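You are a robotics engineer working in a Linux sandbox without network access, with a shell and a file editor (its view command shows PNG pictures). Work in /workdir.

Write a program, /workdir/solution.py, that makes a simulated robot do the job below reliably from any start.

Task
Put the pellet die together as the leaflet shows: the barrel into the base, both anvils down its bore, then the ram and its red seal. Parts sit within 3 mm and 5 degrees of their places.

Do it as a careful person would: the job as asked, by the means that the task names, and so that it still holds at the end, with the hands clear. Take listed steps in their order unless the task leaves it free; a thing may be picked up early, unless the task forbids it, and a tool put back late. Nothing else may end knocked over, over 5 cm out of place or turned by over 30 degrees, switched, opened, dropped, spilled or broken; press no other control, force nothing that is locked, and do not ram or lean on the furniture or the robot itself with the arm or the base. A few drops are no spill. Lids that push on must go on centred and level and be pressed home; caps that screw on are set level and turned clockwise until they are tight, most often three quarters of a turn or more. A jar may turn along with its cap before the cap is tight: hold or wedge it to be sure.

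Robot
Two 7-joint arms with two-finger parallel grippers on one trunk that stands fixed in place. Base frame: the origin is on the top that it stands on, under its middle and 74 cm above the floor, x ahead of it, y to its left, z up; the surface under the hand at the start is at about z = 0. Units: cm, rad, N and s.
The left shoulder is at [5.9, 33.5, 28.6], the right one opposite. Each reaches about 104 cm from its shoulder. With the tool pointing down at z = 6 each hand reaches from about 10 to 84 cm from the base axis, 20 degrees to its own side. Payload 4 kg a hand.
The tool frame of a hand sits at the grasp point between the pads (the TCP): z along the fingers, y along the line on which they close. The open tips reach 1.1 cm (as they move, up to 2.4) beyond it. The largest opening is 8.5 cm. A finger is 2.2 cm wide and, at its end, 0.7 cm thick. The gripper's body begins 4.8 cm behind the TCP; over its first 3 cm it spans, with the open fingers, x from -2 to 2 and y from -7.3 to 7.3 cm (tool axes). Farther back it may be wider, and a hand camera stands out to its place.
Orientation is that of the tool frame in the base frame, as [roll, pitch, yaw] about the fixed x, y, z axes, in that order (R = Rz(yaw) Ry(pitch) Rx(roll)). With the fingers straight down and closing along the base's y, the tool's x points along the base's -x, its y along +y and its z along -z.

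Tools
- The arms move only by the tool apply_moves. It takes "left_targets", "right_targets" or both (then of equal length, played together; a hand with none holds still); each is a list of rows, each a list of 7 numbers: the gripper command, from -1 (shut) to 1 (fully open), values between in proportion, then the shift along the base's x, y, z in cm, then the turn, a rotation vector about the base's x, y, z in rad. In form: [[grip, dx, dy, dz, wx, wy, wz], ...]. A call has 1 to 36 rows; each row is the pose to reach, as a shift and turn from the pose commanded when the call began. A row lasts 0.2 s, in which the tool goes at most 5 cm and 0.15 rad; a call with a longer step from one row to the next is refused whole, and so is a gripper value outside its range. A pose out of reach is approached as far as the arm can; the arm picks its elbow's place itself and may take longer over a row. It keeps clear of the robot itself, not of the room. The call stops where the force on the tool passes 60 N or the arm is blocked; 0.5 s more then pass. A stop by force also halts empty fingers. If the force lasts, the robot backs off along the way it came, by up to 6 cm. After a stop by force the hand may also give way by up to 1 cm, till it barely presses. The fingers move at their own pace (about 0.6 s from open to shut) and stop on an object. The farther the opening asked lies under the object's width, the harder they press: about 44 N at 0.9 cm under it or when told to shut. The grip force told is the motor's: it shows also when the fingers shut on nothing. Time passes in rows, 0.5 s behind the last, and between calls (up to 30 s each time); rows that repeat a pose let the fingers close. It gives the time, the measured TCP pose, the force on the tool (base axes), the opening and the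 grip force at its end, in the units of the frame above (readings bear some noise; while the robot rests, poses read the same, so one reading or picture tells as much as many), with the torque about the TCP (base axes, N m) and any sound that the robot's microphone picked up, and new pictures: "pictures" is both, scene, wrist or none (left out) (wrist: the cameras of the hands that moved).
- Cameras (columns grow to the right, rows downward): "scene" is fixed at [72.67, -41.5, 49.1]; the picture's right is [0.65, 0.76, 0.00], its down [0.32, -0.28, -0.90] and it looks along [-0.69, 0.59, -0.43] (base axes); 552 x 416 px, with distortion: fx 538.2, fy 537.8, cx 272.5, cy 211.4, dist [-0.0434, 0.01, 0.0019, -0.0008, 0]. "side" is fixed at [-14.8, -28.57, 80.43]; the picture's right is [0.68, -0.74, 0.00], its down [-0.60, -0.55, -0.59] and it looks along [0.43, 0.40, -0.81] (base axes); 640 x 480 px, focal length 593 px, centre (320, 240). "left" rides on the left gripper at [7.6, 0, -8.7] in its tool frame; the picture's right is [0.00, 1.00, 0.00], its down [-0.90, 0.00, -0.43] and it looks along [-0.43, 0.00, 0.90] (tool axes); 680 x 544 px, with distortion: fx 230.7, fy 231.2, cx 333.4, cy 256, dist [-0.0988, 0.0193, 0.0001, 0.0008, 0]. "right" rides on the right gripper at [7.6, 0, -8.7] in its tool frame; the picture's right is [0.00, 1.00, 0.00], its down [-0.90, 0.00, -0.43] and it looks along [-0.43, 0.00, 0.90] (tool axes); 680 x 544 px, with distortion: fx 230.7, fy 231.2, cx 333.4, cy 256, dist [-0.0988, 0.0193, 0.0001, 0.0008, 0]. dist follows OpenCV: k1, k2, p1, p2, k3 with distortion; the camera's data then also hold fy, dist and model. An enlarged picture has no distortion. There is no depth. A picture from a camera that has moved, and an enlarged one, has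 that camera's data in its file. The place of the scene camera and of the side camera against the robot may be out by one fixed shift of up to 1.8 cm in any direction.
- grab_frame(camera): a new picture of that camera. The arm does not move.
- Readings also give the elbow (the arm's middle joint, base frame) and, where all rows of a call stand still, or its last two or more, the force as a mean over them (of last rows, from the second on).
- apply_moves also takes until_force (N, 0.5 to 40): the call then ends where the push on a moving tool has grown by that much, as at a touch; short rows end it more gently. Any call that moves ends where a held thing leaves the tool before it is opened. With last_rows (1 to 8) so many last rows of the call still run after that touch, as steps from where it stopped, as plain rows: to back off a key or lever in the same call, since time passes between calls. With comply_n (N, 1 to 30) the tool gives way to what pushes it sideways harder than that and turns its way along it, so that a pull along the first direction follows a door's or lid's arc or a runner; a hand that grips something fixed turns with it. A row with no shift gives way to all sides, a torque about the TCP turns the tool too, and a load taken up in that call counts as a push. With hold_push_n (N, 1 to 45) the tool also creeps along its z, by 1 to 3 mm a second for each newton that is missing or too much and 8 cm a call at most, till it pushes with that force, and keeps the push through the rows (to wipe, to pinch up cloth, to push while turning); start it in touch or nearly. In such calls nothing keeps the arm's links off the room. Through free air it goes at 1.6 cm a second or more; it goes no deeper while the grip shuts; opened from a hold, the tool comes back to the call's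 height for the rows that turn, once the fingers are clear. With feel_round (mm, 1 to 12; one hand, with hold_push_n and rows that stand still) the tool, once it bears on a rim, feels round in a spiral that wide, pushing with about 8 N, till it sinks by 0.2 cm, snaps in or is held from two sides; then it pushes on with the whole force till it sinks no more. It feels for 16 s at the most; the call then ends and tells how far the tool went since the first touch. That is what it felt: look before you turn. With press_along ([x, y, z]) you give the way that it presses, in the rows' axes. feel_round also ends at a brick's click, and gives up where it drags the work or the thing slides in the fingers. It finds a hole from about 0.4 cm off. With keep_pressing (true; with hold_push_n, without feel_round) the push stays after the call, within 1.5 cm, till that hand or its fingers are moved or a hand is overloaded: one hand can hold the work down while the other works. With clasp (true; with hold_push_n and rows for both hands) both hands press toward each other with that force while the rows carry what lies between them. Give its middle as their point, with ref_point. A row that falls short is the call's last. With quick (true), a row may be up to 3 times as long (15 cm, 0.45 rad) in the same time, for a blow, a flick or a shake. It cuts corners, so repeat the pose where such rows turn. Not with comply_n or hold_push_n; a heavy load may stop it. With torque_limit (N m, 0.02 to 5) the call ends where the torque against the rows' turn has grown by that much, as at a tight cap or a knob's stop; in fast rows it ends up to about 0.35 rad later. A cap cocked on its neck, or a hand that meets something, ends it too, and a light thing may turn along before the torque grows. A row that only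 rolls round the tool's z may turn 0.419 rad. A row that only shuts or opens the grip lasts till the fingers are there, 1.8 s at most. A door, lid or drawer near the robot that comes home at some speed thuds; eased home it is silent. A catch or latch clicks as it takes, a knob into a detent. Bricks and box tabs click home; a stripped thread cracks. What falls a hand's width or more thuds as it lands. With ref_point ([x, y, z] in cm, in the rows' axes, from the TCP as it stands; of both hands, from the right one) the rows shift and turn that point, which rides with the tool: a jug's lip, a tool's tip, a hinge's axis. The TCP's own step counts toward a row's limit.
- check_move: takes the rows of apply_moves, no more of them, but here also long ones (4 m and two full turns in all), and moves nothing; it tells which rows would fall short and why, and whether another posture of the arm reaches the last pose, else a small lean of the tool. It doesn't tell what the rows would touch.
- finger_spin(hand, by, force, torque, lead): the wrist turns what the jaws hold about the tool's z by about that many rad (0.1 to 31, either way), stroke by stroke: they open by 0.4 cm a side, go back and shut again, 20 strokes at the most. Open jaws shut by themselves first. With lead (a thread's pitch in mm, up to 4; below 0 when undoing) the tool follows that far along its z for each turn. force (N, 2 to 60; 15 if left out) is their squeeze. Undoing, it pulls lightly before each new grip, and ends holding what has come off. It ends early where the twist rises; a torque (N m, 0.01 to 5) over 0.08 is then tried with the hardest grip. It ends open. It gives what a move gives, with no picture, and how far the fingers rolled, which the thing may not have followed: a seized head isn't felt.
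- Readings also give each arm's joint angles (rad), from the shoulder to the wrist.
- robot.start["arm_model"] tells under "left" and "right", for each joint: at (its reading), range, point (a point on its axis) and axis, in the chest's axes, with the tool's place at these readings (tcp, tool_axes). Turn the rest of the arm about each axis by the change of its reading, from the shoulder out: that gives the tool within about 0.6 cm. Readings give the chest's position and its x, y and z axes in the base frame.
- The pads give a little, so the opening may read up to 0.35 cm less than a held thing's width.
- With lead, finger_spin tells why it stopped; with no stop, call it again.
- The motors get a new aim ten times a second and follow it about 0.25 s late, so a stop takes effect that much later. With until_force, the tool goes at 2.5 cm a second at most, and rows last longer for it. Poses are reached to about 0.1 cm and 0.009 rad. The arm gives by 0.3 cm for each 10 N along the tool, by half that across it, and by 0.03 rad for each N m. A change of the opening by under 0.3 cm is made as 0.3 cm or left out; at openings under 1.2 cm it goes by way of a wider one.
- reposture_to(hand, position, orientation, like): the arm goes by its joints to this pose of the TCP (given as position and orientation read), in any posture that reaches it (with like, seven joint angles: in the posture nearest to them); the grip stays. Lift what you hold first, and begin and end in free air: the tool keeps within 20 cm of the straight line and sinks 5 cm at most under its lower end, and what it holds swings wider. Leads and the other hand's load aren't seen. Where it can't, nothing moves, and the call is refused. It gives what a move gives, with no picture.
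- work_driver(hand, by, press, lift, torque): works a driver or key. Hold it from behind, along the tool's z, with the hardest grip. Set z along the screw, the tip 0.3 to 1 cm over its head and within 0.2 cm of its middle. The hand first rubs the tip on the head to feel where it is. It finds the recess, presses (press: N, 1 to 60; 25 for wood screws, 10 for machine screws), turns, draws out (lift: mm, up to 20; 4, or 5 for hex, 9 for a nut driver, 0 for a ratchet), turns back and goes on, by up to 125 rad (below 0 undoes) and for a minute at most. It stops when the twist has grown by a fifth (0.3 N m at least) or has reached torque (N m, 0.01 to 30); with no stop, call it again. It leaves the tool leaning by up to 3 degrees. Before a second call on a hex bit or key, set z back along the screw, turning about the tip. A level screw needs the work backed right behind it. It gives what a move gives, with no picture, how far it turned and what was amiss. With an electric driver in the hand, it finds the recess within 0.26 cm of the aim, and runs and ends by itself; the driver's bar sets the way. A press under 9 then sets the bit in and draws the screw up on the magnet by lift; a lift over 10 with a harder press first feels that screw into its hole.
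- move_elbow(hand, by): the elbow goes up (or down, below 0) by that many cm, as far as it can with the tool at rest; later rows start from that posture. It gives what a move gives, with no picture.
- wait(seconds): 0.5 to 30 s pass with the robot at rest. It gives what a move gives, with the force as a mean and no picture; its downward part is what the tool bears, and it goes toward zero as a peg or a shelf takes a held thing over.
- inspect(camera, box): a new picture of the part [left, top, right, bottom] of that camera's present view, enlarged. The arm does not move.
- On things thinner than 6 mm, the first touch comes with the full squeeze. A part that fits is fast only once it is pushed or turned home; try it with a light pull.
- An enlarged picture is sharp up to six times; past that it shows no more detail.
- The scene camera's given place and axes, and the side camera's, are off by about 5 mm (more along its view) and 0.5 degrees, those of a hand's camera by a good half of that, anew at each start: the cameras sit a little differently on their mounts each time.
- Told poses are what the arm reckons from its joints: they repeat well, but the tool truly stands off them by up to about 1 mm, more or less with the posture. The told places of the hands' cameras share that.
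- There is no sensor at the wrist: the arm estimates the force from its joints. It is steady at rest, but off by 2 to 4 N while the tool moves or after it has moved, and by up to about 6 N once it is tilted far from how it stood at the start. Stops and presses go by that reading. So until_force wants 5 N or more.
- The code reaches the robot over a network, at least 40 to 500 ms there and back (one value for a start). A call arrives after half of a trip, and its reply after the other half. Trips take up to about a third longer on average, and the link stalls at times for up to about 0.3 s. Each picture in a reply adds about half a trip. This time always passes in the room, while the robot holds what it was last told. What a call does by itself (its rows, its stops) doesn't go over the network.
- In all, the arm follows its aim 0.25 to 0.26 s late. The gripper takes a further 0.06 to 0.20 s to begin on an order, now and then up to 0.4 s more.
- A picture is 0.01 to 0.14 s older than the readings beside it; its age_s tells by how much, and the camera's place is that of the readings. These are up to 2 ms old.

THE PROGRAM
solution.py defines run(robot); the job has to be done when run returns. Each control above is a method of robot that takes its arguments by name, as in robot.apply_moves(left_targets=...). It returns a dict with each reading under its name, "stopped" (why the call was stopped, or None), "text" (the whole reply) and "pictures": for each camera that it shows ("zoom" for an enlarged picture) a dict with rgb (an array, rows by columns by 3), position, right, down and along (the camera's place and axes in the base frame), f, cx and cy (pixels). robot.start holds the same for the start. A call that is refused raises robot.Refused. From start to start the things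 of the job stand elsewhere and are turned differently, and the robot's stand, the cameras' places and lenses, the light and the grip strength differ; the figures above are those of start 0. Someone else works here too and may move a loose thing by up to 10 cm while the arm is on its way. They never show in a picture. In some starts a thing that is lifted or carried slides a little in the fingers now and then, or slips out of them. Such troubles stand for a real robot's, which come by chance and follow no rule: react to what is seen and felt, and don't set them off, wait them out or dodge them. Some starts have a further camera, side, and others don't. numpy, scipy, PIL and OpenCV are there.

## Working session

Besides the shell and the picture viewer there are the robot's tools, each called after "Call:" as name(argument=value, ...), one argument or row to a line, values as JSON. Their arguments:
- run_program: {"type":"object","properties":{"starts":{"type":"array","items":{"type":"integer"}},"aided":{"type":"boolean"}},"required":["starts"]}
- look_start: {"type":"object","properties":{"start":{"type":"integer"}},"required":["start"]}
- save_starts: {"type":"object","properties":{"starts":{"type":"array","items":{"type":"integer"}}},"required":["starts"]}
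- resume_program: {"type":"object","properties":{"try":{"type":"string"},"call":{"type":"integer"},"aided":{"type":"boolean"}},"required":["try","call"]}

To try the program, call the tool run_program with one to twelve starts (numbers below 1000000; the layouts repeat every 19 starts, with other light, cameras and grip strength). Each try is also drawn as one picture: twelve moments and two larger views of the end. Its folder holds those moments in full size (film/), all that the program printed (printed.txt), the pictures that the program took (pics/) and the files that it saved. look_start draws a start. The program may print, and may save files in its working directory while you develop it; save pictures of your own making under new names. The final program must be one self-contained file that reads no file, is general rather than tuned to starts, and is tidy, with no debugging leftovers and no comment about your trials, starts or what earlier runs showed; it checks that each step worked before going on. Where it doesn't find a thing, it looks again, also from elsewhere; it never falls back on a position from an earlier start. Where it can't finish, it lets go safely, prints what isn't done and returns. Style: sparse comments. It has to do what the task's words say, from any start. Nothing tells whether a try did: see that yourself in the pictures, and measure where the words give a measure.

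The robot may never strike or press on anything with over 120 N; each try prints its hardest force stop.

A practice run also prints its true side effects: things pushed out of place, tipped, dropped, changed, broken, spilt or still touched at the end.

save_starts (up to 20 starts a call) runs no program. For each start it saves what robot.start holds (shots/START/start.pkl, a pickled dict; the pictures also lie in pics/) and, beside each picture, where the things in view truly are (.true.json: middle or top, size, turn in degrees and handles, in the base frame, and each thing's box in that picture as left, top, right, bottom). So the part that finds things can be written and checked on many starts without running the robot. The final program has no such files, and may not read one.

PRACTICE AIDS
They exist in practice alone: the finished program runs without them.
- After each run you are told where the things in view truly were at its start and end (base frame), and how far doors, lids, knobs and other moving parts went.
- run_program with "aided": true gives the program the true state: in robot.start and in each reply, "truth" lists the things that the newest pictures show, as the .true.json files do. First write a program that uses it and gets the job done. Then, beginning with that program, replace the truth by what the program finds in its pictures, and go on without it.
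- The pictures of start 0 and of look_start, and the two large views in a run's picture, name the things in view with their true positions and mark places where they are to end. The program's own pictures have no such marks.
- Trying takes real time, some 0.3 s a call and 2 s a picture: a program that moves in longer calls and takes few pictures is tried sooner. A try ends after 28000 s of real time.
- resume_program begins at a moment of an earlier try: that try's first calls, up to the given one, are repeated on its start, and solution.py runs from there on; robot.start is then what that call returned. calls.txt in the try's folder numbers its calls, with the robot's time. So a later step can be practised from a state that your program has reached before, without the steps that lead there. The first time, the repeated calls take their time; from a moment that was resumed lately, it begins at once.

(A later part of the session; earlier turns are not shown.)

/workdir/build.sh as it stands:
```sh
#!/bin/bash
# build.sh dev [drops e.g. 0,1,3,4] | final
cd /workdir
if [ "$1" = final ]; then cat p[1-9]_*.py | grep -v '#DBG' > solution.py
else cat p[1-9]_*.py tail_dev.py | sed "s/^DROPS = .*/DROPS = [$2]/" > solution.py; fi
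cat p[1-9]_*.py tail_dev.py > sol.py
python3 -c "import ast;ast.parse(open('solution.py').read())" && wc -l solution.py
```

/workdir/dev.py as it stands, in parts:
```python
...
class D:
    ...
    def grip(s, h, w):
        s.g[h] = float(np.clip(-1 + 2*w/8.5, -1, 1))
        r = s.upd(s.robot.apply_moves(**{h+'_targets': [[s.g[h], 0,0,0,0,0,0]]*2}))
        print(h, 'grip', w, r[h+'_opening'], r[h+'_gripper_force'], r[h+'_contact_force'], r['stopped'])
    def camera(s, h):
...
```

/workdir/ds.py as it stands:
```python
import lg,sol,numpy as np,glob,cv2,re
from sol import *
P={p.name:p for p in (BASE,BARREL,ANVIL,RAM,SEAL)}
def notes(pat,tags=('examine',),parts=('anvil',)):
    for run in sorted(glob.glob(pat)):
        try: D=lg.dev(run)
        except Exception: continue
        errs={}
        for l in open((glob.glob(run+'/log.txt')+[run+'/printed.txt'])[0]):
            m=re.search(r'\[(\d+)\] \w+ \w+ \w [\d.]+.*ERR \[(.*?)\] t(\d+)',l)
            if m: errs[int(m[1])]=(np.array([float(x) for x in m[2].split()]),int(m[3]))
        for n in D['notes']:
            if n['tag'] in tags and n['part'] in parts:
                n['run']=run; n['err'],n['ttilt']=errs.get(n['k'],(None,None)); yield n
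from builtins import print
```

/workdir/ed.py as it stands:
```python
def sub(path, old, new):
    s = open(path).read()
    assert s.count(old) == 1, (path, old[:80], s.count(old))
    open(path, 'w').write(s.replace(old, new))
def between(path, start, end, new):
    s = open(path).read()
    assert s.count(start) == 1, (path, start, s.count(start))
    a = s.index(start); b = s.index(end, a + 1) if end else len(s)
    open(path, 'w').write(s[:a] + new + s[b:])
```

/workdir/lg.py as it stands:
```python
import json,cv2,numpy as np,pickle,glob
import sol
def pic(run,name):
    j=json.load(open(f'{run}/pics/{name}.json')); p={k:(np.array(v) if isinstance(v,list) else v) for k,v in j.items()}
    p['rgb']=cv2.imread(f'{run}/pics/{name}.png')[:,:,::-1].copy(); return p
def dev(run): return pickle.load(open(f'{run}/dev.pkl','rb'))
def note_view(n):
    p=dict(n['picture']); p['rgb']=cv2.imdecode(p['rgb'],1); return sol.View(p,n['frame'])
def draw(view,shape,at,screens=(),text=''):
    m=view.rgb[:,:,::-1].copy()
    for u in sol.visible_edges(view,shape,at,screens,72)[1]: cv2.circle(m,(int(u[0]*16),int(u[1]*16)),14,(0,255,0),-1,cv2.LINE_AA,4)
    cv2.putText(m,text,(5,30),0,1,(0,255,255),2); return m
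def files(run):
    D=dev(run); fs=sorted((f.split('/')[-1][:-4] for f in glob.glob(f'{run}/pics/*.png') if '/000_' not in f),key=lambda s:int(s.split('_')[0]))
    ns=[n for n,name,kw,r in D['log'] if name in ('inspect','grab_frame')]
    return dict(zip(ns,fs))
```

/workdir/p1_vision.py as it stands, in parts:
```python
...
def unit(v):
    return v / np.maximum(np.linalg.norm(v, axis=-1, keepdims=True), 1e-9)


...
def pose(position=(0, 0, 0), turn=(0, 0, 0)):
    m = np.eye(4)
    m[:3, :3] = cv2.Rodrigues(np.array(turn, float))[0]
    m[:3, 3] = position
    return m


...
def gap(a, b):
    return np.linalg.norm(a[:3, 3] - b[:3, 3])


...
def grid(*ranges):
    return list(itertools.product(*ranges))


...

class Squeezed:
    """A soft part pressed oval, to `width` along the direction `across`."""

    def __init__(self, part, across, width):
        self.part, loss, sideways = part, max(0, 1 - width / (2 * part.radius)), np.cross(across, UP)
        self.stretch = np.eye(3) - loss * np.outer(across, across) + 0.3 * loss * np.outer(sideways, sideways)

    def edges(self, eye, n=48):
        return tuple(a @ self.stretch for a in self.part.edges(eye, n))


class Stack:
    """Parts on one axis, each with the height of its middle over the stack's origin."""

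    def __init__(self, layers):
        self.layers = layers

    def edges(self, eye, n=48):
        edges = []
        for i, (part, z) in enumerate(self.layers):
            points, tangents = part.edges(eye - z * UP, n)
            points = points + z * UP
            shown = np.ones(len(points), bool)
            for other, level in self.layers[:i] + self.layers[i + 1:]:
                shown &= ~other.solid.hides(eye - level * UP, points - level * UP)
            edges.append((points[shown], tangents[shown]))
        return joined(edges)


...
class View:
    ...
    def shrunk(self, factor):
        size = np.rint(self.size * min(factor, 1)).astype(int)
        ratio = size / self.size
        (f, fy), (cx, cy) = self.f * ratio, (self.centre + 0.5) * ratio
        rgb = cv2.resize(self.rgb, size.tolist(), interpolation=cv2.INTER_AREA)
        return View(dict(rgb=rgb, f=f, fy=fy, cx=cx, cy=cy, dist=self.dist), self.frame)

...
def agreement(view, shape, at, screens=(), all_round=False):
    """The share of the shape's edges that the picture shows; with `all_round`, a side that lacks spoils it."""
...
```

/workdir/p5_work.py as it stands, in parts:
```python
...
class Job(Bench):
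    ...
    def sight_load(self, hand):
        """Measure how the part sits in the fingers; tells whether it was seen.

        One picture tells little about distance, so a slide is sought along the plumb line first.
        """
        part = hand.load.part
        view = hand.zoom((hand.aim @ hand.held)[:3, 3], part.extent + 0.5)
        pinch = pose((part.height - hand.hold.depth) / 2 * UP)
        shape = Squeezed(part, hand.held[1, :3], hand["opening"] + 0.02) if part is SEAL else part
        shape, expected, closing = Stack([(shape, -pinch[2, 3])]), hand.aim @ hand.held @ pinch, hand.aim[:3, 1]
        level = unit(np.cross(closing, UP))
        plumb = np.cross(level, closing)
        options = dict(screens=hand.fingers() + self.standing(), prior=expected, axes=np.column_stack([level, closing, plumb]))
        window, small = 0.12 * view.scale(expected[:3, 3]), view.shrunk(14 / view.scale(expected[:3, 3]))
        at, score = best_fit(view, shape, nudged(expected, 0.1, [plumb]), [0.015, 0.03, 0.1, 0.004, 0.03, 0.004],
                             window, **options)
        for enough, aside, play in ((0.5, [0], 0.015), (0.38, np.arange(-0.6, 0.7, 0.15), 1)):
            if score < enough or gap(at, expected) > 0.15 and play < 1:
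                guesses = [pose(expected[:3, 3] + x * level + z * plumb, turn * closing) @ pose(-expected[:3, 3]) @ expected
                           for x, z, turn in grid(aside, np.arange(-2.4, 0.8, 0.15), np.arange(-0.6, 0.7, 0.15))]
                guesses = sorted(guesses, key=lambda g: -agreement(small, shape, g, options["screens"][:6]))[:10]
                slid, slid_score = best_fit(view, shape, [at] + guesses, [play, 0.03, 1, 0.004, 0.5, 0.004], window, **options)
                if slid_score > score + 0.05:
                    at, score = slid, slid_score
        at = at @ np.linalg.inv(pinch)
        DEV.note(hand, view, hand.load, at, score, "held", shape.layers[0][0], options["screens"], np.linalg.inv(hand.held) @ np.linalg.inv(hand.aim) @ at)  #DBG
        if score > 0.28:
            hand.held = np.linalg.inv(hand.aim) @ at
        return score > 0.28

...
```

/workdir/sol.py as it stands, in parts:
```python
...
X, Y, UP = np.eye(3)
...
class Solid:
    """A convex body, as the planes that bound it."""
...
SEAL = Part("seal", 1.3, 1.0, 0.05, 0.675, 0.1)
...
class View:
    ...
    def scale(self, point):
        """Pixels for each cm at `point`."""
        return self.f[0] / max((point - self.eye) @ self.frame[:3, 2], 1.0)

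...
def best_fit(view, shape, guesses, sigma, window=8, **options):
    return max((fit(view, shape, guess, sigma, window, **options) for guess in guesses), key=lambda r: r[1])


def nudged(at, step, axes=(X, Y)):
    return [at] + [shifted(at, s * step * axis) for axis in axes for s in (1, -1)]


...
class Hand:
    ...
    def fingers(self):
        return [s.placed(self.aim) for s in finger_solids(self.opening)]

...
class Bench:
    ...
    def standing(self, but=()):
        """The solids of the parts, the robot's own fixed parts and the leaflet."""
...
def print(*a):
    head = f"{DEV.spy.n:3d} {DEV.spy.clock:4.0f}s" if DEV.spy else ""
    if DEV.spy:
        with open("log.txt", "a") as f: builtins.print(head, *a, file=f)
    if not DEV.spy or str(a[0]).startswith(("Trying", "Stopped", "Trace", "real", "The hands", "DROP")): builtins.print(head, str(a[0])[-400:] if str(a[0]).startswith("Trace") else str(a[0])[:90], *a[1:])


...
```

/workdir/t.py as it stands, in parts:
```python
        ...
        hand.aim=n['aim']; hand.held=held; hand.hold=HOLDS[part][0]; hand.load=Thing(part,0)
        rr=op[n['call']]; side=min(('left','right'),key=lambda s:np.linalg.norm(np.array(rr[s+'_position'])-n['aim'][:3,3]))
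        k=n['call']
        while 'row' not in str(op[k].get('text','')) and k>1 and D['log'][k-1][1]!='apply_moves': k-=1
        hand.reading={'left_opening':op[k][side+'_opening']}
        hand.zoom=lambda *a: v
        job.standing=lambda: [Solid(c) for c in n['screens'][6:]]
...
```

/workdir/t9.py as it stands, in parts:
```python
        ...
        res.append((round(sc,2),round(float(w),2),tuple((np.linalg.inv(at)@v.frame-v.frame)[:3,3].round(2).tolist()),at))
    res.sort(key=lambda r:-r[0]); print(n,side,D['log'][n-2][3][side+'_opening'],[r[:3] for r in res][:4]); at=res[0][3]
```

```bash
cd /workdir && python3 - <<'EOF'
s=open('t.py').read()
a=s.index("        rr=op[n['call']]"); b=s.index("        hand.reading=")
s=s[:a]+"""        k=n['call']
        while D['log'][k-1][1]!='apply_moves': k-=1
        rr=op[k]; side=min(('left','right'),key=lambda s:np.linalg.norm(np.array(rr[s+'_position'])-n['aim'][:3,3]))
"""+s[b:]
open('t.py','w').write(s)
EOF
python3 t.py
```

```text
013_start2 32 anvil 0.45 -> 0.45 slid [-0.25 -0.   -0.19] 1.7 err [-0.32  0.15 -0.08] was [-0.32  0.15 -0.08] 2.2s
013_start3 9 barrel 0.81 -> 0.78 slid [-0.01 -0.   -1.71] 0.4 err [-0.04 -0.04  0.03] was [-0.05 -0.03  0.06] 0.7s
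013_start4 29 anvil 0.42 -> 0.4 slid [-0. -0.  0.] 0.1 err [ 0.14 -0.02  0.03] was [ 0.1  -0.06 -0.01] 0.4s
014_start12 50 seal 0.59 -> 0.4 slid [-0.02  0.01  0.13] 10.0 err [0.04 0.04 0.1 ] was [-0.02  0.01 -0.07] 0.6s
014_start17 17 anvil 0.44 -> 0.44 slid [-0.07  0.   -0.04] 0.5 err [ 0.02  0.02 -0.06] was [ 0.01  0.03 -0.02] 2.4s
014_start17 19 anvil 0.42 -> 0.4 slid [ 0.01 -0.   -0.14] 0.2 err [ 0.05  0.02 -0.03] was [0.03 0.02 0.03] 0.5s
014_start7 41 ram 0.46 -> 0.45 slid [-0.01  0.    0.  ] 0.4 err [ 0.18 -0.    0.06] was [0.16 0.   0.04] 0.5s
015_start10 41 seal 0.47 -> 0.44 slid [0. 0. 0.] 0.5 err [0.04 0.03 0.05] was [0.03 0.01 0.08] 0.5s
015_start10 44 seal 0.64 -> 0.41 slid [-0.    0.01  0.05] 0.5 err [ 0.11  0.03 -0.05] was [-0.18 -0.12  0.36] 0.6s
015_start10 46 seal 0.61 -> 0.41 slid [ 0.    0.   -0.08] 0.1 err [ 0.03 -0.04  0.06] was [-0.29 -0.2   0.5 ] 0.6s
015_start10 47 seal 0.61 -> 0.4 slid [0. 0. 0.] 0.1 err [ 0.02 -0.02  0.05] was [-0.29 -0.18  0.49] 0.6s
015_start10 48 seal 0.52 -> 0.43 slid [ 0.01 -0.01 -0.05] 1.6 err [0.05 0.03 0.05] was [-0.21 -0.2   0.44] 0.6s
015_start10 49 seal 0.68 -> 0.45 slid [-0.    0.    0.25] 3.9 err [ 0.1  -0.03  0.05] was [-0.06 -0.17  0.27] 0.6s
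015_start10 52 seal 0.45 -> 0.4 slid [ 0.    0.01 -0.05] 0.0 err [ 0.14  0.03 -0.08] was [ 0.09 -0.01  0.  ] 0.6s
015_start10 54 seal 0.55 -> 0.44 slid [0.   0.01 0.  ] 0.2 err [ 0.07  0.07 -0.06] was [-0.02  0.03  0.07] 0.6s
015_start10 55 seal 0.52 -> 0.46 slid [-0.01 -0.    0.18] 0.1 err [ 0.07  0.01 -0.05] was [ 0.02 -0.01  0.02] 0.6s
015_start17 19 anvil 0.53 -> 0.42 slid [-0.01  0.    0.15] 0.7 err [-0.02 -0.    0.14] was [ 0.01  0.   -0.02] 0.5s
015_start17 22 anvil 0.51 -> 0.45 slid [-0.   -0.   -0.01] 0.2 err [-0.03 -0.04  0.1 ] was [-0.   -0.04 -0.04] 0.5s
015_start17 27 anvil 0.45 -> 0.42 slid [ 0.    0.   -0.29] 0.6 err [ 0.02 -0.01 -0.21] was [-0.04  0.02  0.05] 0.5s
015_start17 29 anvil 0.44 -> 0.42 slid [ 0.   -0.   -0.01] 0.0 err [ 0.07 -0.01 -0.21] was [ 0.   -0.03  0.05] 0.5s
015_start17 30 anvil 0.42 -> 0.45 slid [-0.05 -0.    0.  ] 12.3 err [ 0.12  0.09 -0.2 ] was [ 0.02  0.06 -0.01] 0.5s
015_start5 28 anvil 0.48 -> 0.43 slid [-0.  0.  0.] 0.1 err [-0.05  0.09  0.06] was [-0.25  0.08 -0.05] 0.4s
015_start5 47 seal 0.75 -> 0.49 slid [0.   0.   0.24] 1.4 err [-0.09  0.14 -0.01] was [0.06 0.13 0.17] 0.6s
015_start7 18 anvil 0.49 -> 0.44 slid [ 0.   -0.01 -0.06] 0.2 err [-0.09  0.06 -0.05] was [-0.03  0.06 -0.02] 0.5s
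015_start8 25 anvil 0.68 -> 0.56 slid [ 0.   -0.   -0.14] 0.7 err [-0.06 -0.22 -0.06] was [-0.01 -0.14  0.04] 0.1s
015_start9 42 seal 0.52 -> 0.41 slid [ 0.    0.   -0.06] 0.2 err [-0.11  0.16 -0.01] was [-0.05  0.18  0.07] 0.6s
015_start9 44 seal 0.63 -> 0.42 slid [ 0. -0.  0.] 0.0 err [-0.14  0.12  0.01] was [-0.09  0.22  0.15] 0.6s
015_start9 45 seal 0.69 -> 0.48 slid [-0.   -0.    0.14] 0.4 err [-0.23  0.08 -0.06] was [-0.19  0.17  0.06] 0.6s
barrel 51 [0.71 0.77 0.04 0.03] [0.08 0.04 0.04 0.04]
anvil 97 [0.54 0.56 0.01 0.02] [0.06 0.06 0.07 0.04]
ram 42 [0.58 0.59 0.   0.02] [0.07 0.08 0.05 0.04]
seal 50 [ 0.57  0.61  0.02 -0.01] [0.11 0.09 0.05 0.25]
```

```bash
cd /workdir && cp t.py t_held.py && cat > t.py <<'EOF'
from ds import *
class Oval:
    def edges(s,eye,n=48):
        p,t=SEAL.edges(eye,n); return p@s.M, t@s.M
ims=[]
for run in sorted(glob.glob('runs/015*'))+['runs/014_start12']:
    D=lg.dev(run)
    ns=[n for n in D['notes'] if n['tag']=='held' and n['part']=='seal']
    if not ns: continue
    n=ns[0]; v=lg.note_view(n); exp=n['aim']@n['held']; ax=n['aim'][:3,:3]
    scr=[Solid(c) for c in n['screens']][:6]
    y=np.linalg.inv(exp)[:3,:3]@ax[:,1]; x=np.cross(y,UP)
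    res=[]
    for a in (0,.03,.06,.09,.12,.16,.2):
        for b in (0,.03,.06,.1,.15):
            o=Oval(); o.M=np.eye(3)-a/2.6*np.outer(y,y)+b/2.6*np.outer(x,x)
            at,sc=best_fit(v,o,nudged(exp,.06,ax.T[::2]),[0.02,0.03,0.03,0.004,0.02,0.004],0.08*v.scale(exp[:3,3]),screens=scr,prior=exp,axes=ax)
            res.append((round(sc,2),a,b,np.round((np.linalg.inv(exp)@at)[[0,2],3],2).tolist()))
    rs=[x for k,name,kw,x in D['log'] if name=='apply_moves' and k<n['call']][-2:]
    s=min(('left','right'),key=lambda s:abs(rs[0][s+'_opening']-2.5))
    print(run[-9:],[(r[s+'_opening'],r[s+'_gripper_force']) for r in rs],res[0][0],sorted(res)[::-1][:2])
EOF
python3 t.py
```

```text
5_start10 [(2.47, 1.4), (2.47, 1.0)] 0.61 [(0.71, 0.03, 0.03, [-0.0, -0.0]), (0.68, 0.03, 0.06, [-0.0, -0.01])]
5_start11 [(2.47, 2.3), (2.51, 2.3)] 0.41 [(0.64, 0.09, 0.15, [0.01, -0.04]), (0.62, 0.09, 0.1, [0.01, -0.03])]
5_start12 [(2.52, 1.7), (2.52, 1.2)] 0.46 [(0.77, 0.09, 0.03, [-0.02, 0.06]), (0.75, 0.09, 0.06, [-0.03, 0.05])]
5_start17 [(2.52, 1.7), (2.52, 2.2)] 0.5 [(0.67, 0.06, 0.03, [-0.01, 0.02]), (0.66, 0.09, 0.03, [-0.01, 0.02])]
15_start5 [(2.53, 0.8), (2.53, 1.1)] 0.77 [(0.81, 0, 0.03, [0.01, -0.02]), (0.8, 0, 0.06, [0.01, -0.03])]
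15_start8 [(2.52, 0.6), (2.56, 0.7)] 0.58 [(0.76, 0.06, 0.03, [0.0, 0.0]), (0.74, 0.06, 0, [0.0, 0.01])]
15_start9 [(2.52, 1.3), (2.52, 1.2)] 0.66 [(0.67, 0, 0.03, [0.02, -0.04]), (0.66, 0, 0, [0.02, -0.03])]
4_start12 [(2.4, 5.1), (2.4, 5.3)] 0.29 [(0.79, 0.2, 0.03, [-0.01, 0.02]), (0.77, 0.2, 0.06, [-0.02, 0.02])]
```

```bash
cd /workdir && python3 - <<'EOF'
from ed import *
between('p1_vision.py','class Squeezed:','class Stack:','''class Squeezed:
    """A soft part that is pressed oval, by the share `loss` along the direction `across`."""

    def __init__(self, part, across, loss):
        sideways = np.cross(across, UP)
        self.part, self.stretch = part, np.eye(3) - loss * np.outer(across, across) + 0.012 * np.outer(sideways, sideways)

    def edges(self, eye, n=48):
        return tuple(a @ self.stretch for a in self.part.edges(eye, n))


''')
between('p5_work.py','        pinch = pose((part.height - hand.hold.depth)','        at = at @ np.linalg.inv(pinch)','''        pinch = pose((part.height - hand.hold.depth) / 2 * UP)
        forms = [Squeezed(part, hand.held[1, :3], loss) for loss in (0, 0.016, 0.032, 0.05, 0.075)] if part is SEAL else [part]
        expected, closing = hand.aim @ hand.held @ pinch, hand.aim[:3, 1]
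        level = unit(np.cross(closing, UP))
        plumb = np.cross(level, closing)
        options = dict(screens=hand.fingers() + self.standing(), prior=expected, axes=np.column_stack([level, closing, plumb]),
                       window=0.12 * view.scale(expected[:3, 3]))
        guesses, sigma = nudged(expected, 0.08, [level, plumb]), [0.03 if part is SEAL else 0.08, 0.03, 0.1, 0.004, 0.03, 0.004]
        shapes = [Stack([(form, -pinch[2, 3])]) for form in forms]
        at, score, shape = max(((*best_fit(view, s, guesses, sigma, **options), s) for s in shapes), key=lambda r: r[1])
        small = view.shrunk(14 / view.scale(expected[:3, 3]))
        for enough, aside, play in ((0.45, [0], 0.04), (0.36, np.arange(-0.6, 0.7, 0.15), 1)):
            if score < enough or (gap(at, expected) > 0.15 and play < 1):
                guesses = [pose(expected[:3, 3] + x * level + z * plumb, turn * closing) @ pose(-expected[:3, 3]) @ expected
                           for x, z, turn in grid(aside, np.arange(-2.4, 0.8, 0.15), np.arange(-0.6, 0.7, 0.15))]
                guesses = sorted(guesses, key=lambda g: -agreement(small, shape, g, options["screens"][:6]))[:10]
                slid, slid_score = best_fit(view, shape, [at] + guesses, [play, 0.03, 1, 0.004, 0.5, 0.004], **options)
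                if slid_score > score + 0.05:
                    at, score = slid, slid_score
''')
EOF
./build.sh dev 0,1,3,4; python3 t_held.py
```

```text
1801 solution.py
013_start2 32 anvil 0.45 -> 0.37 slid [-0. -0.  0.] 0.2 err [-0.12  0.03  0.1 ] was [-0.32  0.15 -0.08] 0.4s
013_start3 9 barrel 0.81 -> 0.81 slid [ 0.  -0.  -1.7] 0.4 err [-0.05 -0.03  0.05] was [-0.05 -0.03  0.06] 0.7s
013_start4 29 anvil 0.42 -> 0.39 slid [-0. -0.  0.] 0.1 err [0.16 0.   0.04] was [ 0.1  -0.06 -0.01] 0.4s
014_start17 17 anvil 0.44 -> 0.43 slid [-0.05  0.    0.03] 0.2 err [0.   0.03 0.  ] was [ 0.01  0.03 -0.02] 0.5s
014_start17 19 anvil 0.42 -> 0.38 slid [ 0.04 -0.   -0.06] 0.1 err [0.   0.02 0.12] was [0.03 0.02 0.03] 0.5s
014_start17 20 anvil 0.47 -> 0.48 slid [-0.04 -0.    0.01] 8.6 err [0.03 0.   0.09] was [ 0.03 -0.   -0.03] 0.5s
015_start10 49 seal 0.68 -> 0.75 slid [0.   0.01 0.26] 4.2 err [ 0.07 -0.03  0.06] was [-0.06 -0.17  0.27] 1.1s
015_start10 55 seal 0.52 -> 0.73 slid [-0.02 -0.    0.17] 0.4 err [ 0.05  0.02 -0.03] was [ 0.02 -0.01  0.02] 1.1s
015_start17 29 anvil 0.44 -> 0.44 slid [ 0. -0.  0.] 0.1 err [ 0.   -0.03  0.04] was [ 0.   -0.03  0.05] 0.5s
015_start17 30 anvil 0.42 -> 0.4 slid [ 0.   -0.   -0.01] 0.1 err [0.   0.05 0.05] was [ 0.02  0.06 -0.01] 0.5s
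015_start5 28 anvil 0.48 -> 0.43 slid [-0.  0.  0.] 0.1 err [-0.06  0.09  0.06] was [-0.25  0.08 -0.05] 0.4s
015_start5 47 seal 0.75 -> 0.71 slid [-0.02  0.01  0.22] 1.0 err [-0.09  0.13 -0.03] was [0.06 0.13 0.17] 1.1s
barrel 51 [0.77 0.77 0.03 0.03] [0.04 0.04 0.04 0.04]
anvil 97 [0.55 0.56 0.02 0.02] [0.06 0.06 0.04 0.04]
ram 42 [0.59 0.59 0.01 0.02] [0.08 0.08 0.04 0.04]
seal 50 [ 0.72  0.61  0.01 -0.01] [0.06 0.09 0.06 0.25]
```

```bash
cd /workdir && sed -i 's/if slid_score > score + 0.05:/if slid_score > score + 0.08:/' p5_work.py && ./build.sh dev 0,1,3,4
```

```text
1801 solution.py
```

Call:
run_program(
  starts=[13,14,15,16,18,19],
  aided=true,
)

```text
start 13: the program ran to its end; ended at 3962 s after 1994 calls; force stops 0; side effects: none; picture: runs/016_start13/film.png
truly, at the start (base frame, cm): die base middle [47.7, -3.1, 1.2], turned 34.0 degrees; die barrel middle [51.4, 5.3, 2.4], turned -85.0 degrees; die anvil middle [53.4, 11.0, 1.3], turned -132.0 degrees; die anvil middle [64.1, 11.9, 1.3], turned -77.0 degrees; die ram middle [60.8, 20.0, 3.7], turned 40.0 degrees; ram seal middle [60.1, 13.7, 1.3], turned 104.0 degrees; pellet die leaflet middle [22.8, 19.0, 13.3], turned 37.0 degrees; die parts holder middle [57.8, 14.3, 1.2], turned 40.0 degrees
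truly, at the end (base frame, cm): die base middle [47.7, -3.1, 1.2], turned 34.0 degrees; die barrel middle [48.2, -4.0, 3.6], turned -86.0 degrees; die anvil middle [48.2, -4.0, 2.1], turned -122.0 degrees; die anvil middle [48.2, -4.0, 3.1], turned -84.0 degrees; die ram middle [46.3, 24.3, 0.7], turned 162.0 degrees; ram seal middle [60.2, 13.8, 1.3], turned 104.0 degrees; lens wipe box middle [43.9, 63.6, 3.5], turned 38.0 degrees
 56   74s DROP barrel near [51.  5.  7.]
 56   78s Trying the barrel again: the right arm stopped short: stopped: the held thing left the too
 57   79s Trying the barrel again: it slipped from the fingers.
 67   96s Trying the barrel again: it isn't where it was.
 77  115s Trying the barrel again: it isn't where it was.
197  402s Trying the anvil again: the right arm stopped short: stopped in row 5 (right hand): the he
198  403s Trying the anvil again: it slipped from the fingers.
218  429s DROP anvil near [50. -0. 12.]
218  433s Trying the anvil again: the right arm stopped short: stopped: the held thing left the tool
219  434s Trying the anvil again: it slipped from the fingers.
469  902s DROP ram near [61. 20. 19.]
469  910s Trying the ram again: the left arm stopped short: stopped: the held thing left the tool.
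470  911s Trying the ram again: it slipped from the fingers.
629 1242s Trying the ram again: it lies otherwise than was thought.
703 1298s Trying the ram again: it isn't where it was.
863 1631s Trying the ram again: it isn't where it was.
1023 1967s Trying the ram again: it isn't where it was.
1185 2294s Trying the ram again: it isn't where it was.
1347 2625s Trying the ram again: it isn't where it was.
1507 2955s Trying the ram again: it isn't where it was.
1668 3286s Trying the ram again: it isn't where it was.
1828 3618s Trying the ram again: it isn't where it was.
1988 3952s Trying the ram again: it isn't where it was.
1988 3952s Stopped, as the ram failed too often. Not in place: ram, seal.
1991 3962s real 4121 s, cpu 390 s

start 14: the program ran to its end; ended at 387 s after 259 calls; force stops 0; side effects: none; picture: runs/016_start14/film.png
truly, at the start (base frame, cm): die base middle [22.8, 16.0, 1.2], turned 69.0 degrees; die barrel middle [19.3, -10.2, 2.8], turned 84.0 degrees; die anvil middle [15.9, -2.4, 1.3], turned 99.0 degrees; die anvil middle [8.8, -17.8, 0.5], turned -107.0 degrees; die ram middle [22.5, -14.8, 3.7], turned -87.0 degrees; ram seal middle [24.8, -18.2, 1.1], turned -174.0 degrees; pellet die leaflet middle [44.9, 22.3, 13.3], turned -106.0 degrees; die parts holder middle [19.7, -8.9, 1.2], turned -87.0 degrees; lens wipe box middle [64.0, -36.0, 3.5], turned -97.0 degrees
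truly, at the end (base frame, cm): die base middle [22.8, 16.0, 1.2], turned 69.0 degrees; die barrel middle [23.7, 15.6, 3.6], turned 99.0 degrees; die anvil middle [23.7, 15.6, 2.1], turned 113.0 degrees; die anvil middle [23.7, 15.6, 3.1], turned -65.0 degrees; die ram middle [23.7, 15.6, 6.5], turned 52.0 degrees; ram seal middle [23.7, 15.6, 6.1], turned 150.0 degrees; pellet die leaflet middle [44.9, 22.3, 13.3], turned -106.0 degrees
 71   97s DROP anvil near [20.  7. 12.]
 71  100s Trying the anvil again: the right arm stopped short: stopped: the held thing left the tool
 72  102s Trying the anvil again: it slipped from the fingers.
144  201s DROP ram near [23.  3. 14.]
144  206s Trying the ram again: the left arm stopped short: stopped: the held thing left the tool.
145  207s Trying the ram again: it slipped from the fingers.
210  303s DROP seal near [ 25. -19.  12.]
210  307s Trying the seal again: the left arm stopped short: stopped: the held thing left the tool.
212  313s Trying the seal again: it slipped from the fingers.
256  387s real 628 s, cpu 89 s

start 15: the program ran to its end; ended at 409 s after 274 calls; force stops 0; side effects: none; picture: runs/016_start15/film.png
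truly, at the start (base frame, cm): die base middle [22.5, 24.2, 1.2], turned -59.0 degrees; die barrel middle [20.0, 1.6, 2.8], turned -95.0 degrees; die anvil middle [23.9, -7.0, 1.3], turned 69.0 degrees; die anvil middle [9.8, -14.5, 0.5], turned 29.0 degrees; die ram middle [22.5, -11.5, 3.7], turned -90.0 degrees; ram seal middle [26.0, -16.3, 0.5], turned 167.0 degrees; pellet die leaflet middle [49.5, 13.3, 13.3], turned -75.0 degrees; die parts holder middle [20.0, -5.5, 1.2], turned -90.0 degrees; label tape roll middle [64.0, 69.0, 1.0], turned -90.0 degrees
truly, at the end (base frame, cm): die base middle [22.5, 24.2, 1.2], turned -59.0 degrees; die barrel middle [21.6, 23.7, 3.6], turned -95.0 degrees; die anvil middle [21.6, 23.6, 2.1], turned 91.0 degrees; die anvil middle [21.6, 23.7, 3.1], turned -31.0 degrees; die ram middle [21.6, 23.7, 6.5], turned -140.0 degrees; ram seal middle [21.7, 23.7, 6.2], turned -163.0 degrees
 35   47s DROP barrel near [20.  2.  6.]
 35   50s Trying the barrel again: the right arm stopped short: stopped: the held thing left the too
 36   52s Trying the barrel again: it slipped from the fingers.
 79  105s DROP anvil near [24. -7.  7.]
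 79  108s Trying the anvil again: the right arm stopped short: stopped: the held thing left the tool
 80  110s Trying the anvil again: it slipped from the fingers.
148  191s DROP ram near [22. 11. 14.]
148  196s Trying the ram again: the right arm stopped short: stopped: the held thing left the tool.
149  197s Trying the ram again: it slipped from the fingers.
167  234s Trying the ram again: no grip reaches it.
220  328s Trying the ram again: the die isn't where it was.
271  409s real 678 s, cpu 115 s

start 16: the program ran to its end; ended at 1268 s after 535 calls; force stops 0; side effects: none; picture: runs/016_start16/film.png
truly, at the start (base frame, cm): die base middle [51.3, 1.7, 1.2], turned -74.0 degrees; die barrel middle [35.5, 17.6, 2.4], turned -18.0 degrees; die anvil middle [25.3, 9.9, 1.3], turned -142.0 degrees; die anvil middle [24.9, 26.1, 0.5], turned -94.0 degrees; die ram middle [21.9, 17.0, 3.7], turned 135.0 degrees; ram seal middle [20.8, 11.8, 1.0], turned -82.0 degrees; pellet die leaflet middle [31.0, -21.2, 13.3], turned 120.0 degrees; die parts holder middle [27.9, 14.5, 1.2], turned 135.0 degrees
truly, at the end (base frame, cm): die base middle [51.3, 1.7, 1.2], turned -74.0 degrees; die barrel middle [50.4, 1.4, 3.6], turned -33.0 degrees; die anvil middle [50.4, 1.4, 2.1], turned -171.0 degrees; die anvil middle [50.4, 1.5, 3.1], turned -124.0 degrees; die ram middle [50.4, 1.4, 6.5], turned 95.0 degrees; ram seal middle [50.4, 1.4, 6.1], turned -41.0 degrees; pellet die leaflet middle [31.0, -21.2, 13.3], turned 120.0 degrees; label tape roll middle [49.5, -69.3, 1.0], turned 135.0 degrees
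 37   55s DROP barrel near [36. 18.  6.]
 37   58s Trying the barrel again: the left arm stopped short: stopped: the held thing left the tool
 38   60s Trying the barrel again: it slipped from the fingers.
 48   76s Trying the barrel again: it isn't where it was.
 58   94s Trying the barrel again: it isn't where it was.
114  287s Trying the barrel again: it isn't where it was.
206  614s Trying the barrel again: it isn't where it was.
216  632s Trying the barrel again: it isn't where it was.
371 1026s DROP anvil near [25. 10.  4.]
371 1028s Trying the anvil again: the left arm stopped short: stopped: the held thing left the tool.
372 1030s Trying the anvil again: it slipped from the fingers.
452 1131s DROP ram near [42.  6. 14.]
452 1135s Trying the ram again: the right arm stopped short: stopped: the held thing left the tool.
453 1137s Trying the ram again: it slipped from the fingers.
532 1268s real 1958 s, cpu 658 s

start 18: the program ran to its end; ended at 367 s after 243 calls; force stops 0; side effects: none; picture: runs/016_start18/film.png
truly, at the start (base frame, cm): die base middle [21.9, 10.9, 1.2], turned -143.0 degrees; die barrel middle [13.5, -15.4, 2.8], turned 35.0 degrees; die anvil middle [18.6, -20.7, 1.3], turned -40.0 degrees; die anvil middle [9.3, -24.8, 0.5], turned -31.0 degrees; die ram middle [22.0, -22.5, 3.7], turned -84.0 degrees; ram seal middle [26.1, -21.4, 1.0], turned 18.0 degrees; pellet die leaflet middle [45.2, 0.9, 13.3], turned -90.0 degrees; lens wipe box middle [64.0, -41.0, 3.5], turned -97.0 degrees; die parts holder middle [18.9, -16.8, 1.2], turned -84.0 degrees
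truly, at the end (base frame, cm): die base middle [21.9, 10.9, 1.2], turned -143.0 degrees; die barrel middle [21.3, 11.7, 3.6], turned 66.0 degrees; die anvil middle [21.3, 11.7, 2.1], turned -14.0 degrees; die anvil middle [21.3, 11.7, 3.1], turned -32.0 degrees; die ram middle [21.3, 11.7, 6.5], turned -69.0 degrees; ram seal middle [21.3, 11.7, 6.1], turned 28.0 degrees
 35   51s DROP barrel near [ 14. -15.   6.]
 35   54s Trying the barrel again: the left arm stopped short: stopped: the held thing left the tool
 36   56s Trying the barrel again: it slipped from the fingers.
 80  116s DROP anvil near [20. -2. 12.]
 80  120s Trying the anvil again: the left arm stopped short: stopped: the held thing left the tool.
 81  121s Trying the anvil again: it slipped from the fingers.
147  215s DROP ram near [ 22. -22.   9.]
147  218s Trying the ram again: the left arm stopped short: stopped: the held thing left the tool.
148  219s Trying the ram again: it slipped from the fingers.
192  280s DROP seal near [24. -4. 14.]
192  284s Trying the seal again: the left arm stopped short: stopped: the held thing left the tool.
194  289s Trying the seal again: it slipped from the fingers.
239  367s real 580 s, cpu 62 s

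start 19: the program ran to its end; ended at 460 s after 298 calls; force stops 0; side effects: none; picture: runs/016_start19/film.png
truly, at the start (base frame, cm): die base middle [15.8, 12.7, 1.2], turned 96.0 degrees; die barrel middle [22.7, 0.6, 2.4], turned -104.0 degrees; die anvil middle [22.4, -7.3, 1.3], turned -128.0 degrees; die anvil middle [13.2, -20.5, 0.5], turned 96.0 degrees; die ram middle [22.5, -16.6, 3.7], turned -90.0 degrees; ram seal middle [16.5, -1.2, 1.2], turned -69.0 degrees; pellet die leaflet middle [45.7, 10.4, 13.3], turned -92.0 degrees; die parts holder middle [20.0, -10.6, 1.2], turned -90.0 degrees; lens wipe box middle [64.0, -36.0, 3.5], turned -97.0 degrees
truly, at the end (base frame, cm): die base middle [15.8, 12.7, 1.2], turned 96.0 degrees; die barrel middle [16.8, 12.8, 3.6], turned -86.0 degrees; die anvil middle [17.3, 10.1, 2.9], turned -102.0 degrees; die anvil middle [16.8, 12.8, 2.1], turned 25.0 degrees; die ram middle [21.1, -9.9, 3.7], turned -99.0 degrees; ram seal middle [16.5, -1.3, 1.1], turned -71.0 degrees
 36   53s DROP barrel near [23.  1.  6.]
 36   56s Trying the barrel again: the right arm stopped short: stopped: the held thing left the too
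 37   57s Trying the barrel again: it slipped from the fingers.
 47   73s Trying the barrel again: it isn't where it was.
 57   90s Trying the barrel again: it isn't where it was.
121  220s DROP anvil near [17. 11. 12.]
121  224s Trying the anvil again: the right arm stopped short: stopped: the held thing left the tool
122  226s Trying the anvil again: it slipped from the fingers.
177  315s Trying the ram again: it isn't where it was.
196  336s DROP ram near [21. -9. 14.]
196  339s Trying the ram again: the left arm stopped short: stopped: the held thing left the tool.
197  340s Trying the ram again: it slipped from the fingers.
211  357s Trying the ram again: it isn't where it was.
221  370s Trying the ram again: it isn't where it was.
231  382s Trying the ram again: it isn't where it was.
241  393s Trying the ram again: it isn't where it was.
251  404s Trying the ram again: it isn't where it was.
261  415s Trying the ram again: it isn't where it was.
271  426s Trying the ram again: it isn't where it was.
281  437s Trying the ram again: it isn't where it was.
291  448s Trying the ram again: it isn't where it was.
291  448s Stopped, as the ram failed too often. Not in place: ram, seal.
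295  460s real 739 s, cpu 182 s
```

```bash
cd /workdir; sed -n '/^ 37 /,/^ 80 /p' runs/016_start19/log.txt | grep -v holder | cut -c1-140 | head -24; echo ...; sed -n '/^122 /,/^232 /p' runs/016_start19/log.txt | grep -v "holder\|held\|lower\|short\|examine base" | cut -c1-140 | head -60
```

```text
 37   57s Trying the barrel again: it slipped from the fingers.
 37   57s   look 0 at [22.  0.  1.] for ['barrel']
 41   62s     comb barrel [22.9  0.8  2. ] 0.78 fallen False
 42   62s    [9] examine barrel r 0.66 [22.89  0.86  2.  ] tilt 0.0 46px/cm  ERR [ 0.19  0.46 -0.4 ] t13
 43   62s   pick barrel with right cost 0.0 tilt 0.00 lean 0.00 open 5.6 twist 1.8 at [22.9  0.9  2. ] t0
 47   73s    [10] examine barrel r 0.23 [23.01  0.81  2.  ] tilt 0.0 74px/cm  ERR [ 0.31  0.41 -0.4 ] t13
 47   73s Trying the barrel again: it isn't where it was.
 47   73s   look 0 at [23.  0.  1.] for ['barrel']
 51   79s     comb barrel [22.9  0.8  2. ] 0.76 fallen False
 52   79s    [11] examine barrel r 0.66 [22.85  0.89  2.  ] tilt 0.0 47px/cm  ERR [ 0.15  0.49 -0.4 ] t13
 53   79s   pick barrel with right cost 0.0 tilt 0.00 lean 0.00 open 5.6 twist 1.8 at [22.9  0.9  2. ] t0
 57   90s    [12] examine barrel r 0.23 [23.01  0.83  2.  ] tilt 0.0 74px/cm  ERR [ 0.31  0.43 -0.4 ] t13
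 57   90s Trying the barrel again: it isn't where it was.
 57   90s   look 0 at [23.  0.  1.] for ['barrel']
 65   97s   look 1 at [ 7. 12.  1.] for ['barrel']
 73  124s   look 2 at [ 29. -13.   1.] for ['barrel']
 81  164s     comb barrel [22.9  0.3  2.5] 0.61 fallen False
 82  164s    [13] examine barrel r 0.76 [22.86  0.38  2.39] tilt 12.7 41px/cm  ERR [ 0.16 -0.02 -0.01] t13
 83  164s   pick barrel with right cost 0.1 tilt 0.22 lean 0.00 open 5.6 twist -2.0 at [22.9  0.4  2.4] t13
 87  181s    [14] examine barrel r 0.77 [22.89  0.38  2.43] tilt 12.8 74px/cm  ERR [ 0.19 -0.02  0.03] t13
 89  184s    [15] examine barrel r 0.75 [22.87  0.39  2.45] tilt 12.7 75px/cm  ERR [ 0.17 -0.01  0.05] t13
 93  188s    [16] held barrel r 0.73 [22.89  0.41  4.48] tilt 12.6 82px/cm slid [0. 0. 0.] 0.4  ERR [0.19 0.01 0.08] t13
 98  194s    [17] examine base r 0.68 [16.89 12.74  1.23] tilt 0.0 59px/cm  ERR [ 0.1  -0.06  0.03] t0
 99  194s    [18] held barrel r 0.79 [16.85 12.78  5.98] tilt 0.7 82px/cm slid [ 0.  0. -0.] 0.0  ERR [ 0.15 -0.02  0.08] t0
...
122  226s Trying the anvil again: it slipped from the fingers.
122  226s   look 0 at [15. 11.  1.] for ['anvil']
131  229s   look 1 at [26. -7.  1.] for ['anvil']
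135  247s     comb anvil [15.1 -8.6  1.3] 0.37 fallen False
136  247s    [25] examine anvil r 0.22 [15.12 -7.37  1.3 ] tilt 0.0 41px/cm  ERR [ 1.92 13.13  0.8 ] t0
136  247s     comb anvil [ 15.2 -10.5   1.3] 0.33 fallen False
137  247s    [26] examine anvil r 0.21 [ 15.12 -10.54   1.3 ] tilt 0.0 42px/cm  ERR [1.92 9.96 0.8 ] t0
138  247s     comb anvil [15.2 -7.4  1.3] 0.35 fallen False
139  247s    [27] examine anvil r 0.22 [15.12 -7.37  1.3 ] tilt 0.0 42px/cm  ERR [ 1.92 13.13  0.8 ] t0
139  247s     comb anvil [ 15.1 -10.5   1.3] 0.34 fallen False
140  247s    [28] examine anvil r 0.21 [ 15.12 -10.54   1.3 ] tilt 0.0 42px/cm  ERR [1.92 9.96 0.8 ] t0
141  247s     comb anvil [15.2 -7.3  1.3] 0.37 fallen False
142  247s    [29] examine anvil r 0.22 [15.11 -7.37  1.3 ] tilt 0.0 42px/cm  ERR [ 1.91 13.13  0.8 ] t0
149  276s   pick anvil with left cost 2.8 tilt 0.15 lean 0.15 open 3.0 twist 2.2 at [ 13.4 -20.6   0.5] t0
153  286s    [30] examine anvil l 0.66 [ 13.01 -20.54   0.5 ] tilt 0.0 77px/cm  ERR [-0.19 -0.04 -0.  ] t0
155  289s    [31] examine anvil l 0.72 [ 12.97 -20.56   0.51] tilt 0.0 97px/cm  ERR [-0.23 -0.06  0.01] t0
172  308s    [37] on_axis anvil l 0.25 [16.62 12.85  5.43] tilt 0.1 73px/cm  ERR [-0.18  0.05  3.33] t0
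172  308s The anvil is in place.
173  308s   pick ram with left cost 0.5 tilt 0.15 lean 0.15 open 3.0 twist 0.4 at [ 22.7 -16.6   3.7] t0
177  315s    [38] examine ram l 0.14 [ 21.53 -15.82   3.7 ] tilt 0.0 68px/cm  ERR [-0.97  0.88  0.  ] t0
177  315s Trying the ram again: it isn't where it was.
177  315s   look 0 at [ 22. -16.   1.] for ['ram']
182  320s    [39] examine ram l 0.89 [ 22.28 -16.59   3.7 ] tilt 0.0 50px/cm  ERR [-0.22  0.11  0.  ] t0
183  320s   pick ram with left cost 0.5 tilt 0.15 lean 0.15 open 3.0 twist 0.2 at [ 22.3 -16.6   3.7] t0
187  326s    [40] examine ram l 0.79 [ 22.31 -16.57   3.7 ] tilt 0.0 71px/cm  ERR [-0.19  0.13  0.  ] t0
189  330s    [41] examine ram l 0.75 [ 22.32 -16.55   3.7 ] tilt 0.0 71px/cm  ERR [-0.18  0.15  0.  ] t0
196  336s DROP ram near [21. -9. 14.]
197  340s Trying the ram again: it slipped from the fingers.
197  340s   look 0 at [20. -6.  1.] for ['ram']
202  344s    [43] examine ram l 0.29 [ 21.97 -15.09   3.7 ] tilt 0.0 49px/cm  ERR [ 0.87 -5.19 -0.  ] t0
203  344s     comb ram [20.9 -9.8  3.7] 0.58 fallen False
204  344s    [44] examine ram l 0.82 [20.91 -9.82  3.7 ] tilt 0.0 50px/cm  ERR [-0.19  0.08  0.  ] t0
205  344s   pick ram with left cost 0.5 tilt 0.15 lean 0.15 open 3.0 twist 0.2 at [20.9 -9.8  3.7] t0
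209  354s    [45] examine ram l 0.60 [20.92 -9.78  3.71] tilt 0.0 71px/cm  ERR [-0.18  0.12  0.01] t0
211  357s    [46] examine ram l 0.26 [20.91 -9.79  3.71] tilt 0.0 71px/cm  ERR [-0.19  0.11  0.01] t0
211  357s Trying the ram again: it isn't where it was.
211  357s   look 0 at [ 20. -10.   1.] for ['ram']
216  363s    [47] examine ram l 0.37 [ 22.04 -15.67   3.7 ] tilt 0.0 50px/cm  ERR [ 0.94 -5.77  0.  ] t0
217  363s   pick ram with left cost 0.5 tilt 0.15 lean 0.15 open 3.0 twist 0.2 at [ 22.  -15.7   3.7] t0
221  370s    [48] examine ram l 0.01 [ 22.02 -15.54   3.7 ] tilt 0.0 70px/cm  ERR [ 0.92 -5.64  0.  ] t0
221  370s Trying the ram again: it isn't where it was.
221  370s   look 0 at [ 22. -16.   1.] for ['ram']
226  375s    [49] examine ram l 0.65 [ 22.23 -16.44   3.7 ] tilt 0.0 49px/cm  ERR [ 1.13 -6.54  0.  ] t0
227  375s   pick ram with left cost 0.5 tilt 0.15 lean 0.15 open 3.0 twist 0.2 at [ 22.2 -16.4   3.7] t0
231  382s    [50] examine ram l 0.02 [ 22.3  -16.62   3.7 ] tilt 0.0 71px/cm  ERR [ 1.2  -6.72  0.  ] t0
231  382s Trying the ram again: it isn't where it was.
231  382s   look 0 at [ 22. -16.   1.] for ['ram']
236  387s    [51] examine ram l 0.61 [ 22.25 -16.54   3.7 ] tilt 0.0 49px/cm  ERR [ 1.15 -6.64  0.  ] t0
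237  387s   pick ram with left cost 0.5 tilt 0.15 lean 0.15 open 3.0 twist 0.2 at [ 22.2 -16.5   3.7] t0
241  393s    [52] examine ram l 0.04 [ 22.26 -16.75   3.7 ] tilt 0.0 71px/cm  ERR [ 1.16 -6.85  0.  ] t0
241  393s Trying the ram again: it isn't where it was.
241  393s   look 0 at [ 22. -16.   1.] for ['ram']
246  398s    [53] examine ram l 0.62 [ 22.24 -16.54   3.7 ] tilt 0.0 50px/cm  ERR [ 1.14 -6.64  0.  ] t0
247  398s   pick ram with left cost 0.5 tilt 0.15 lean 0.15 open 3.0 twist 0.2 at [ 22.2 -16.5   3.7] t0
251  404s    [54] examine ram l 0.03 [ 22.28 -16.72   3.7 ] tilt 0.0 71px/cm  ERR [ 1.18 -6.82 -0.  ] t0
251  404s Trying the ram again: it isn't where it was.
251  404s   look 0 at [ 22. -16.   1.] for ['ram']
256  409s    [55] examine ram l 0.63 [ 22.24 -16.52   3.7 ] tilt 0.0 49px/cm  ERR [ 1.14 -6.62  0.  ] t0
257  409s   pick ram with left cost 0.5 tilt 0.15 lean 0.15 open 3.0 twist 0.2 at [ 22.2 -16.5   3.7] t0
261  415s    [56] examine ram l 0.04 [ 22.24 -16.71   3.7 ] tilt 0.0 71px/cm  ERR [ 1.14 -6.81  0.  ] t0
```

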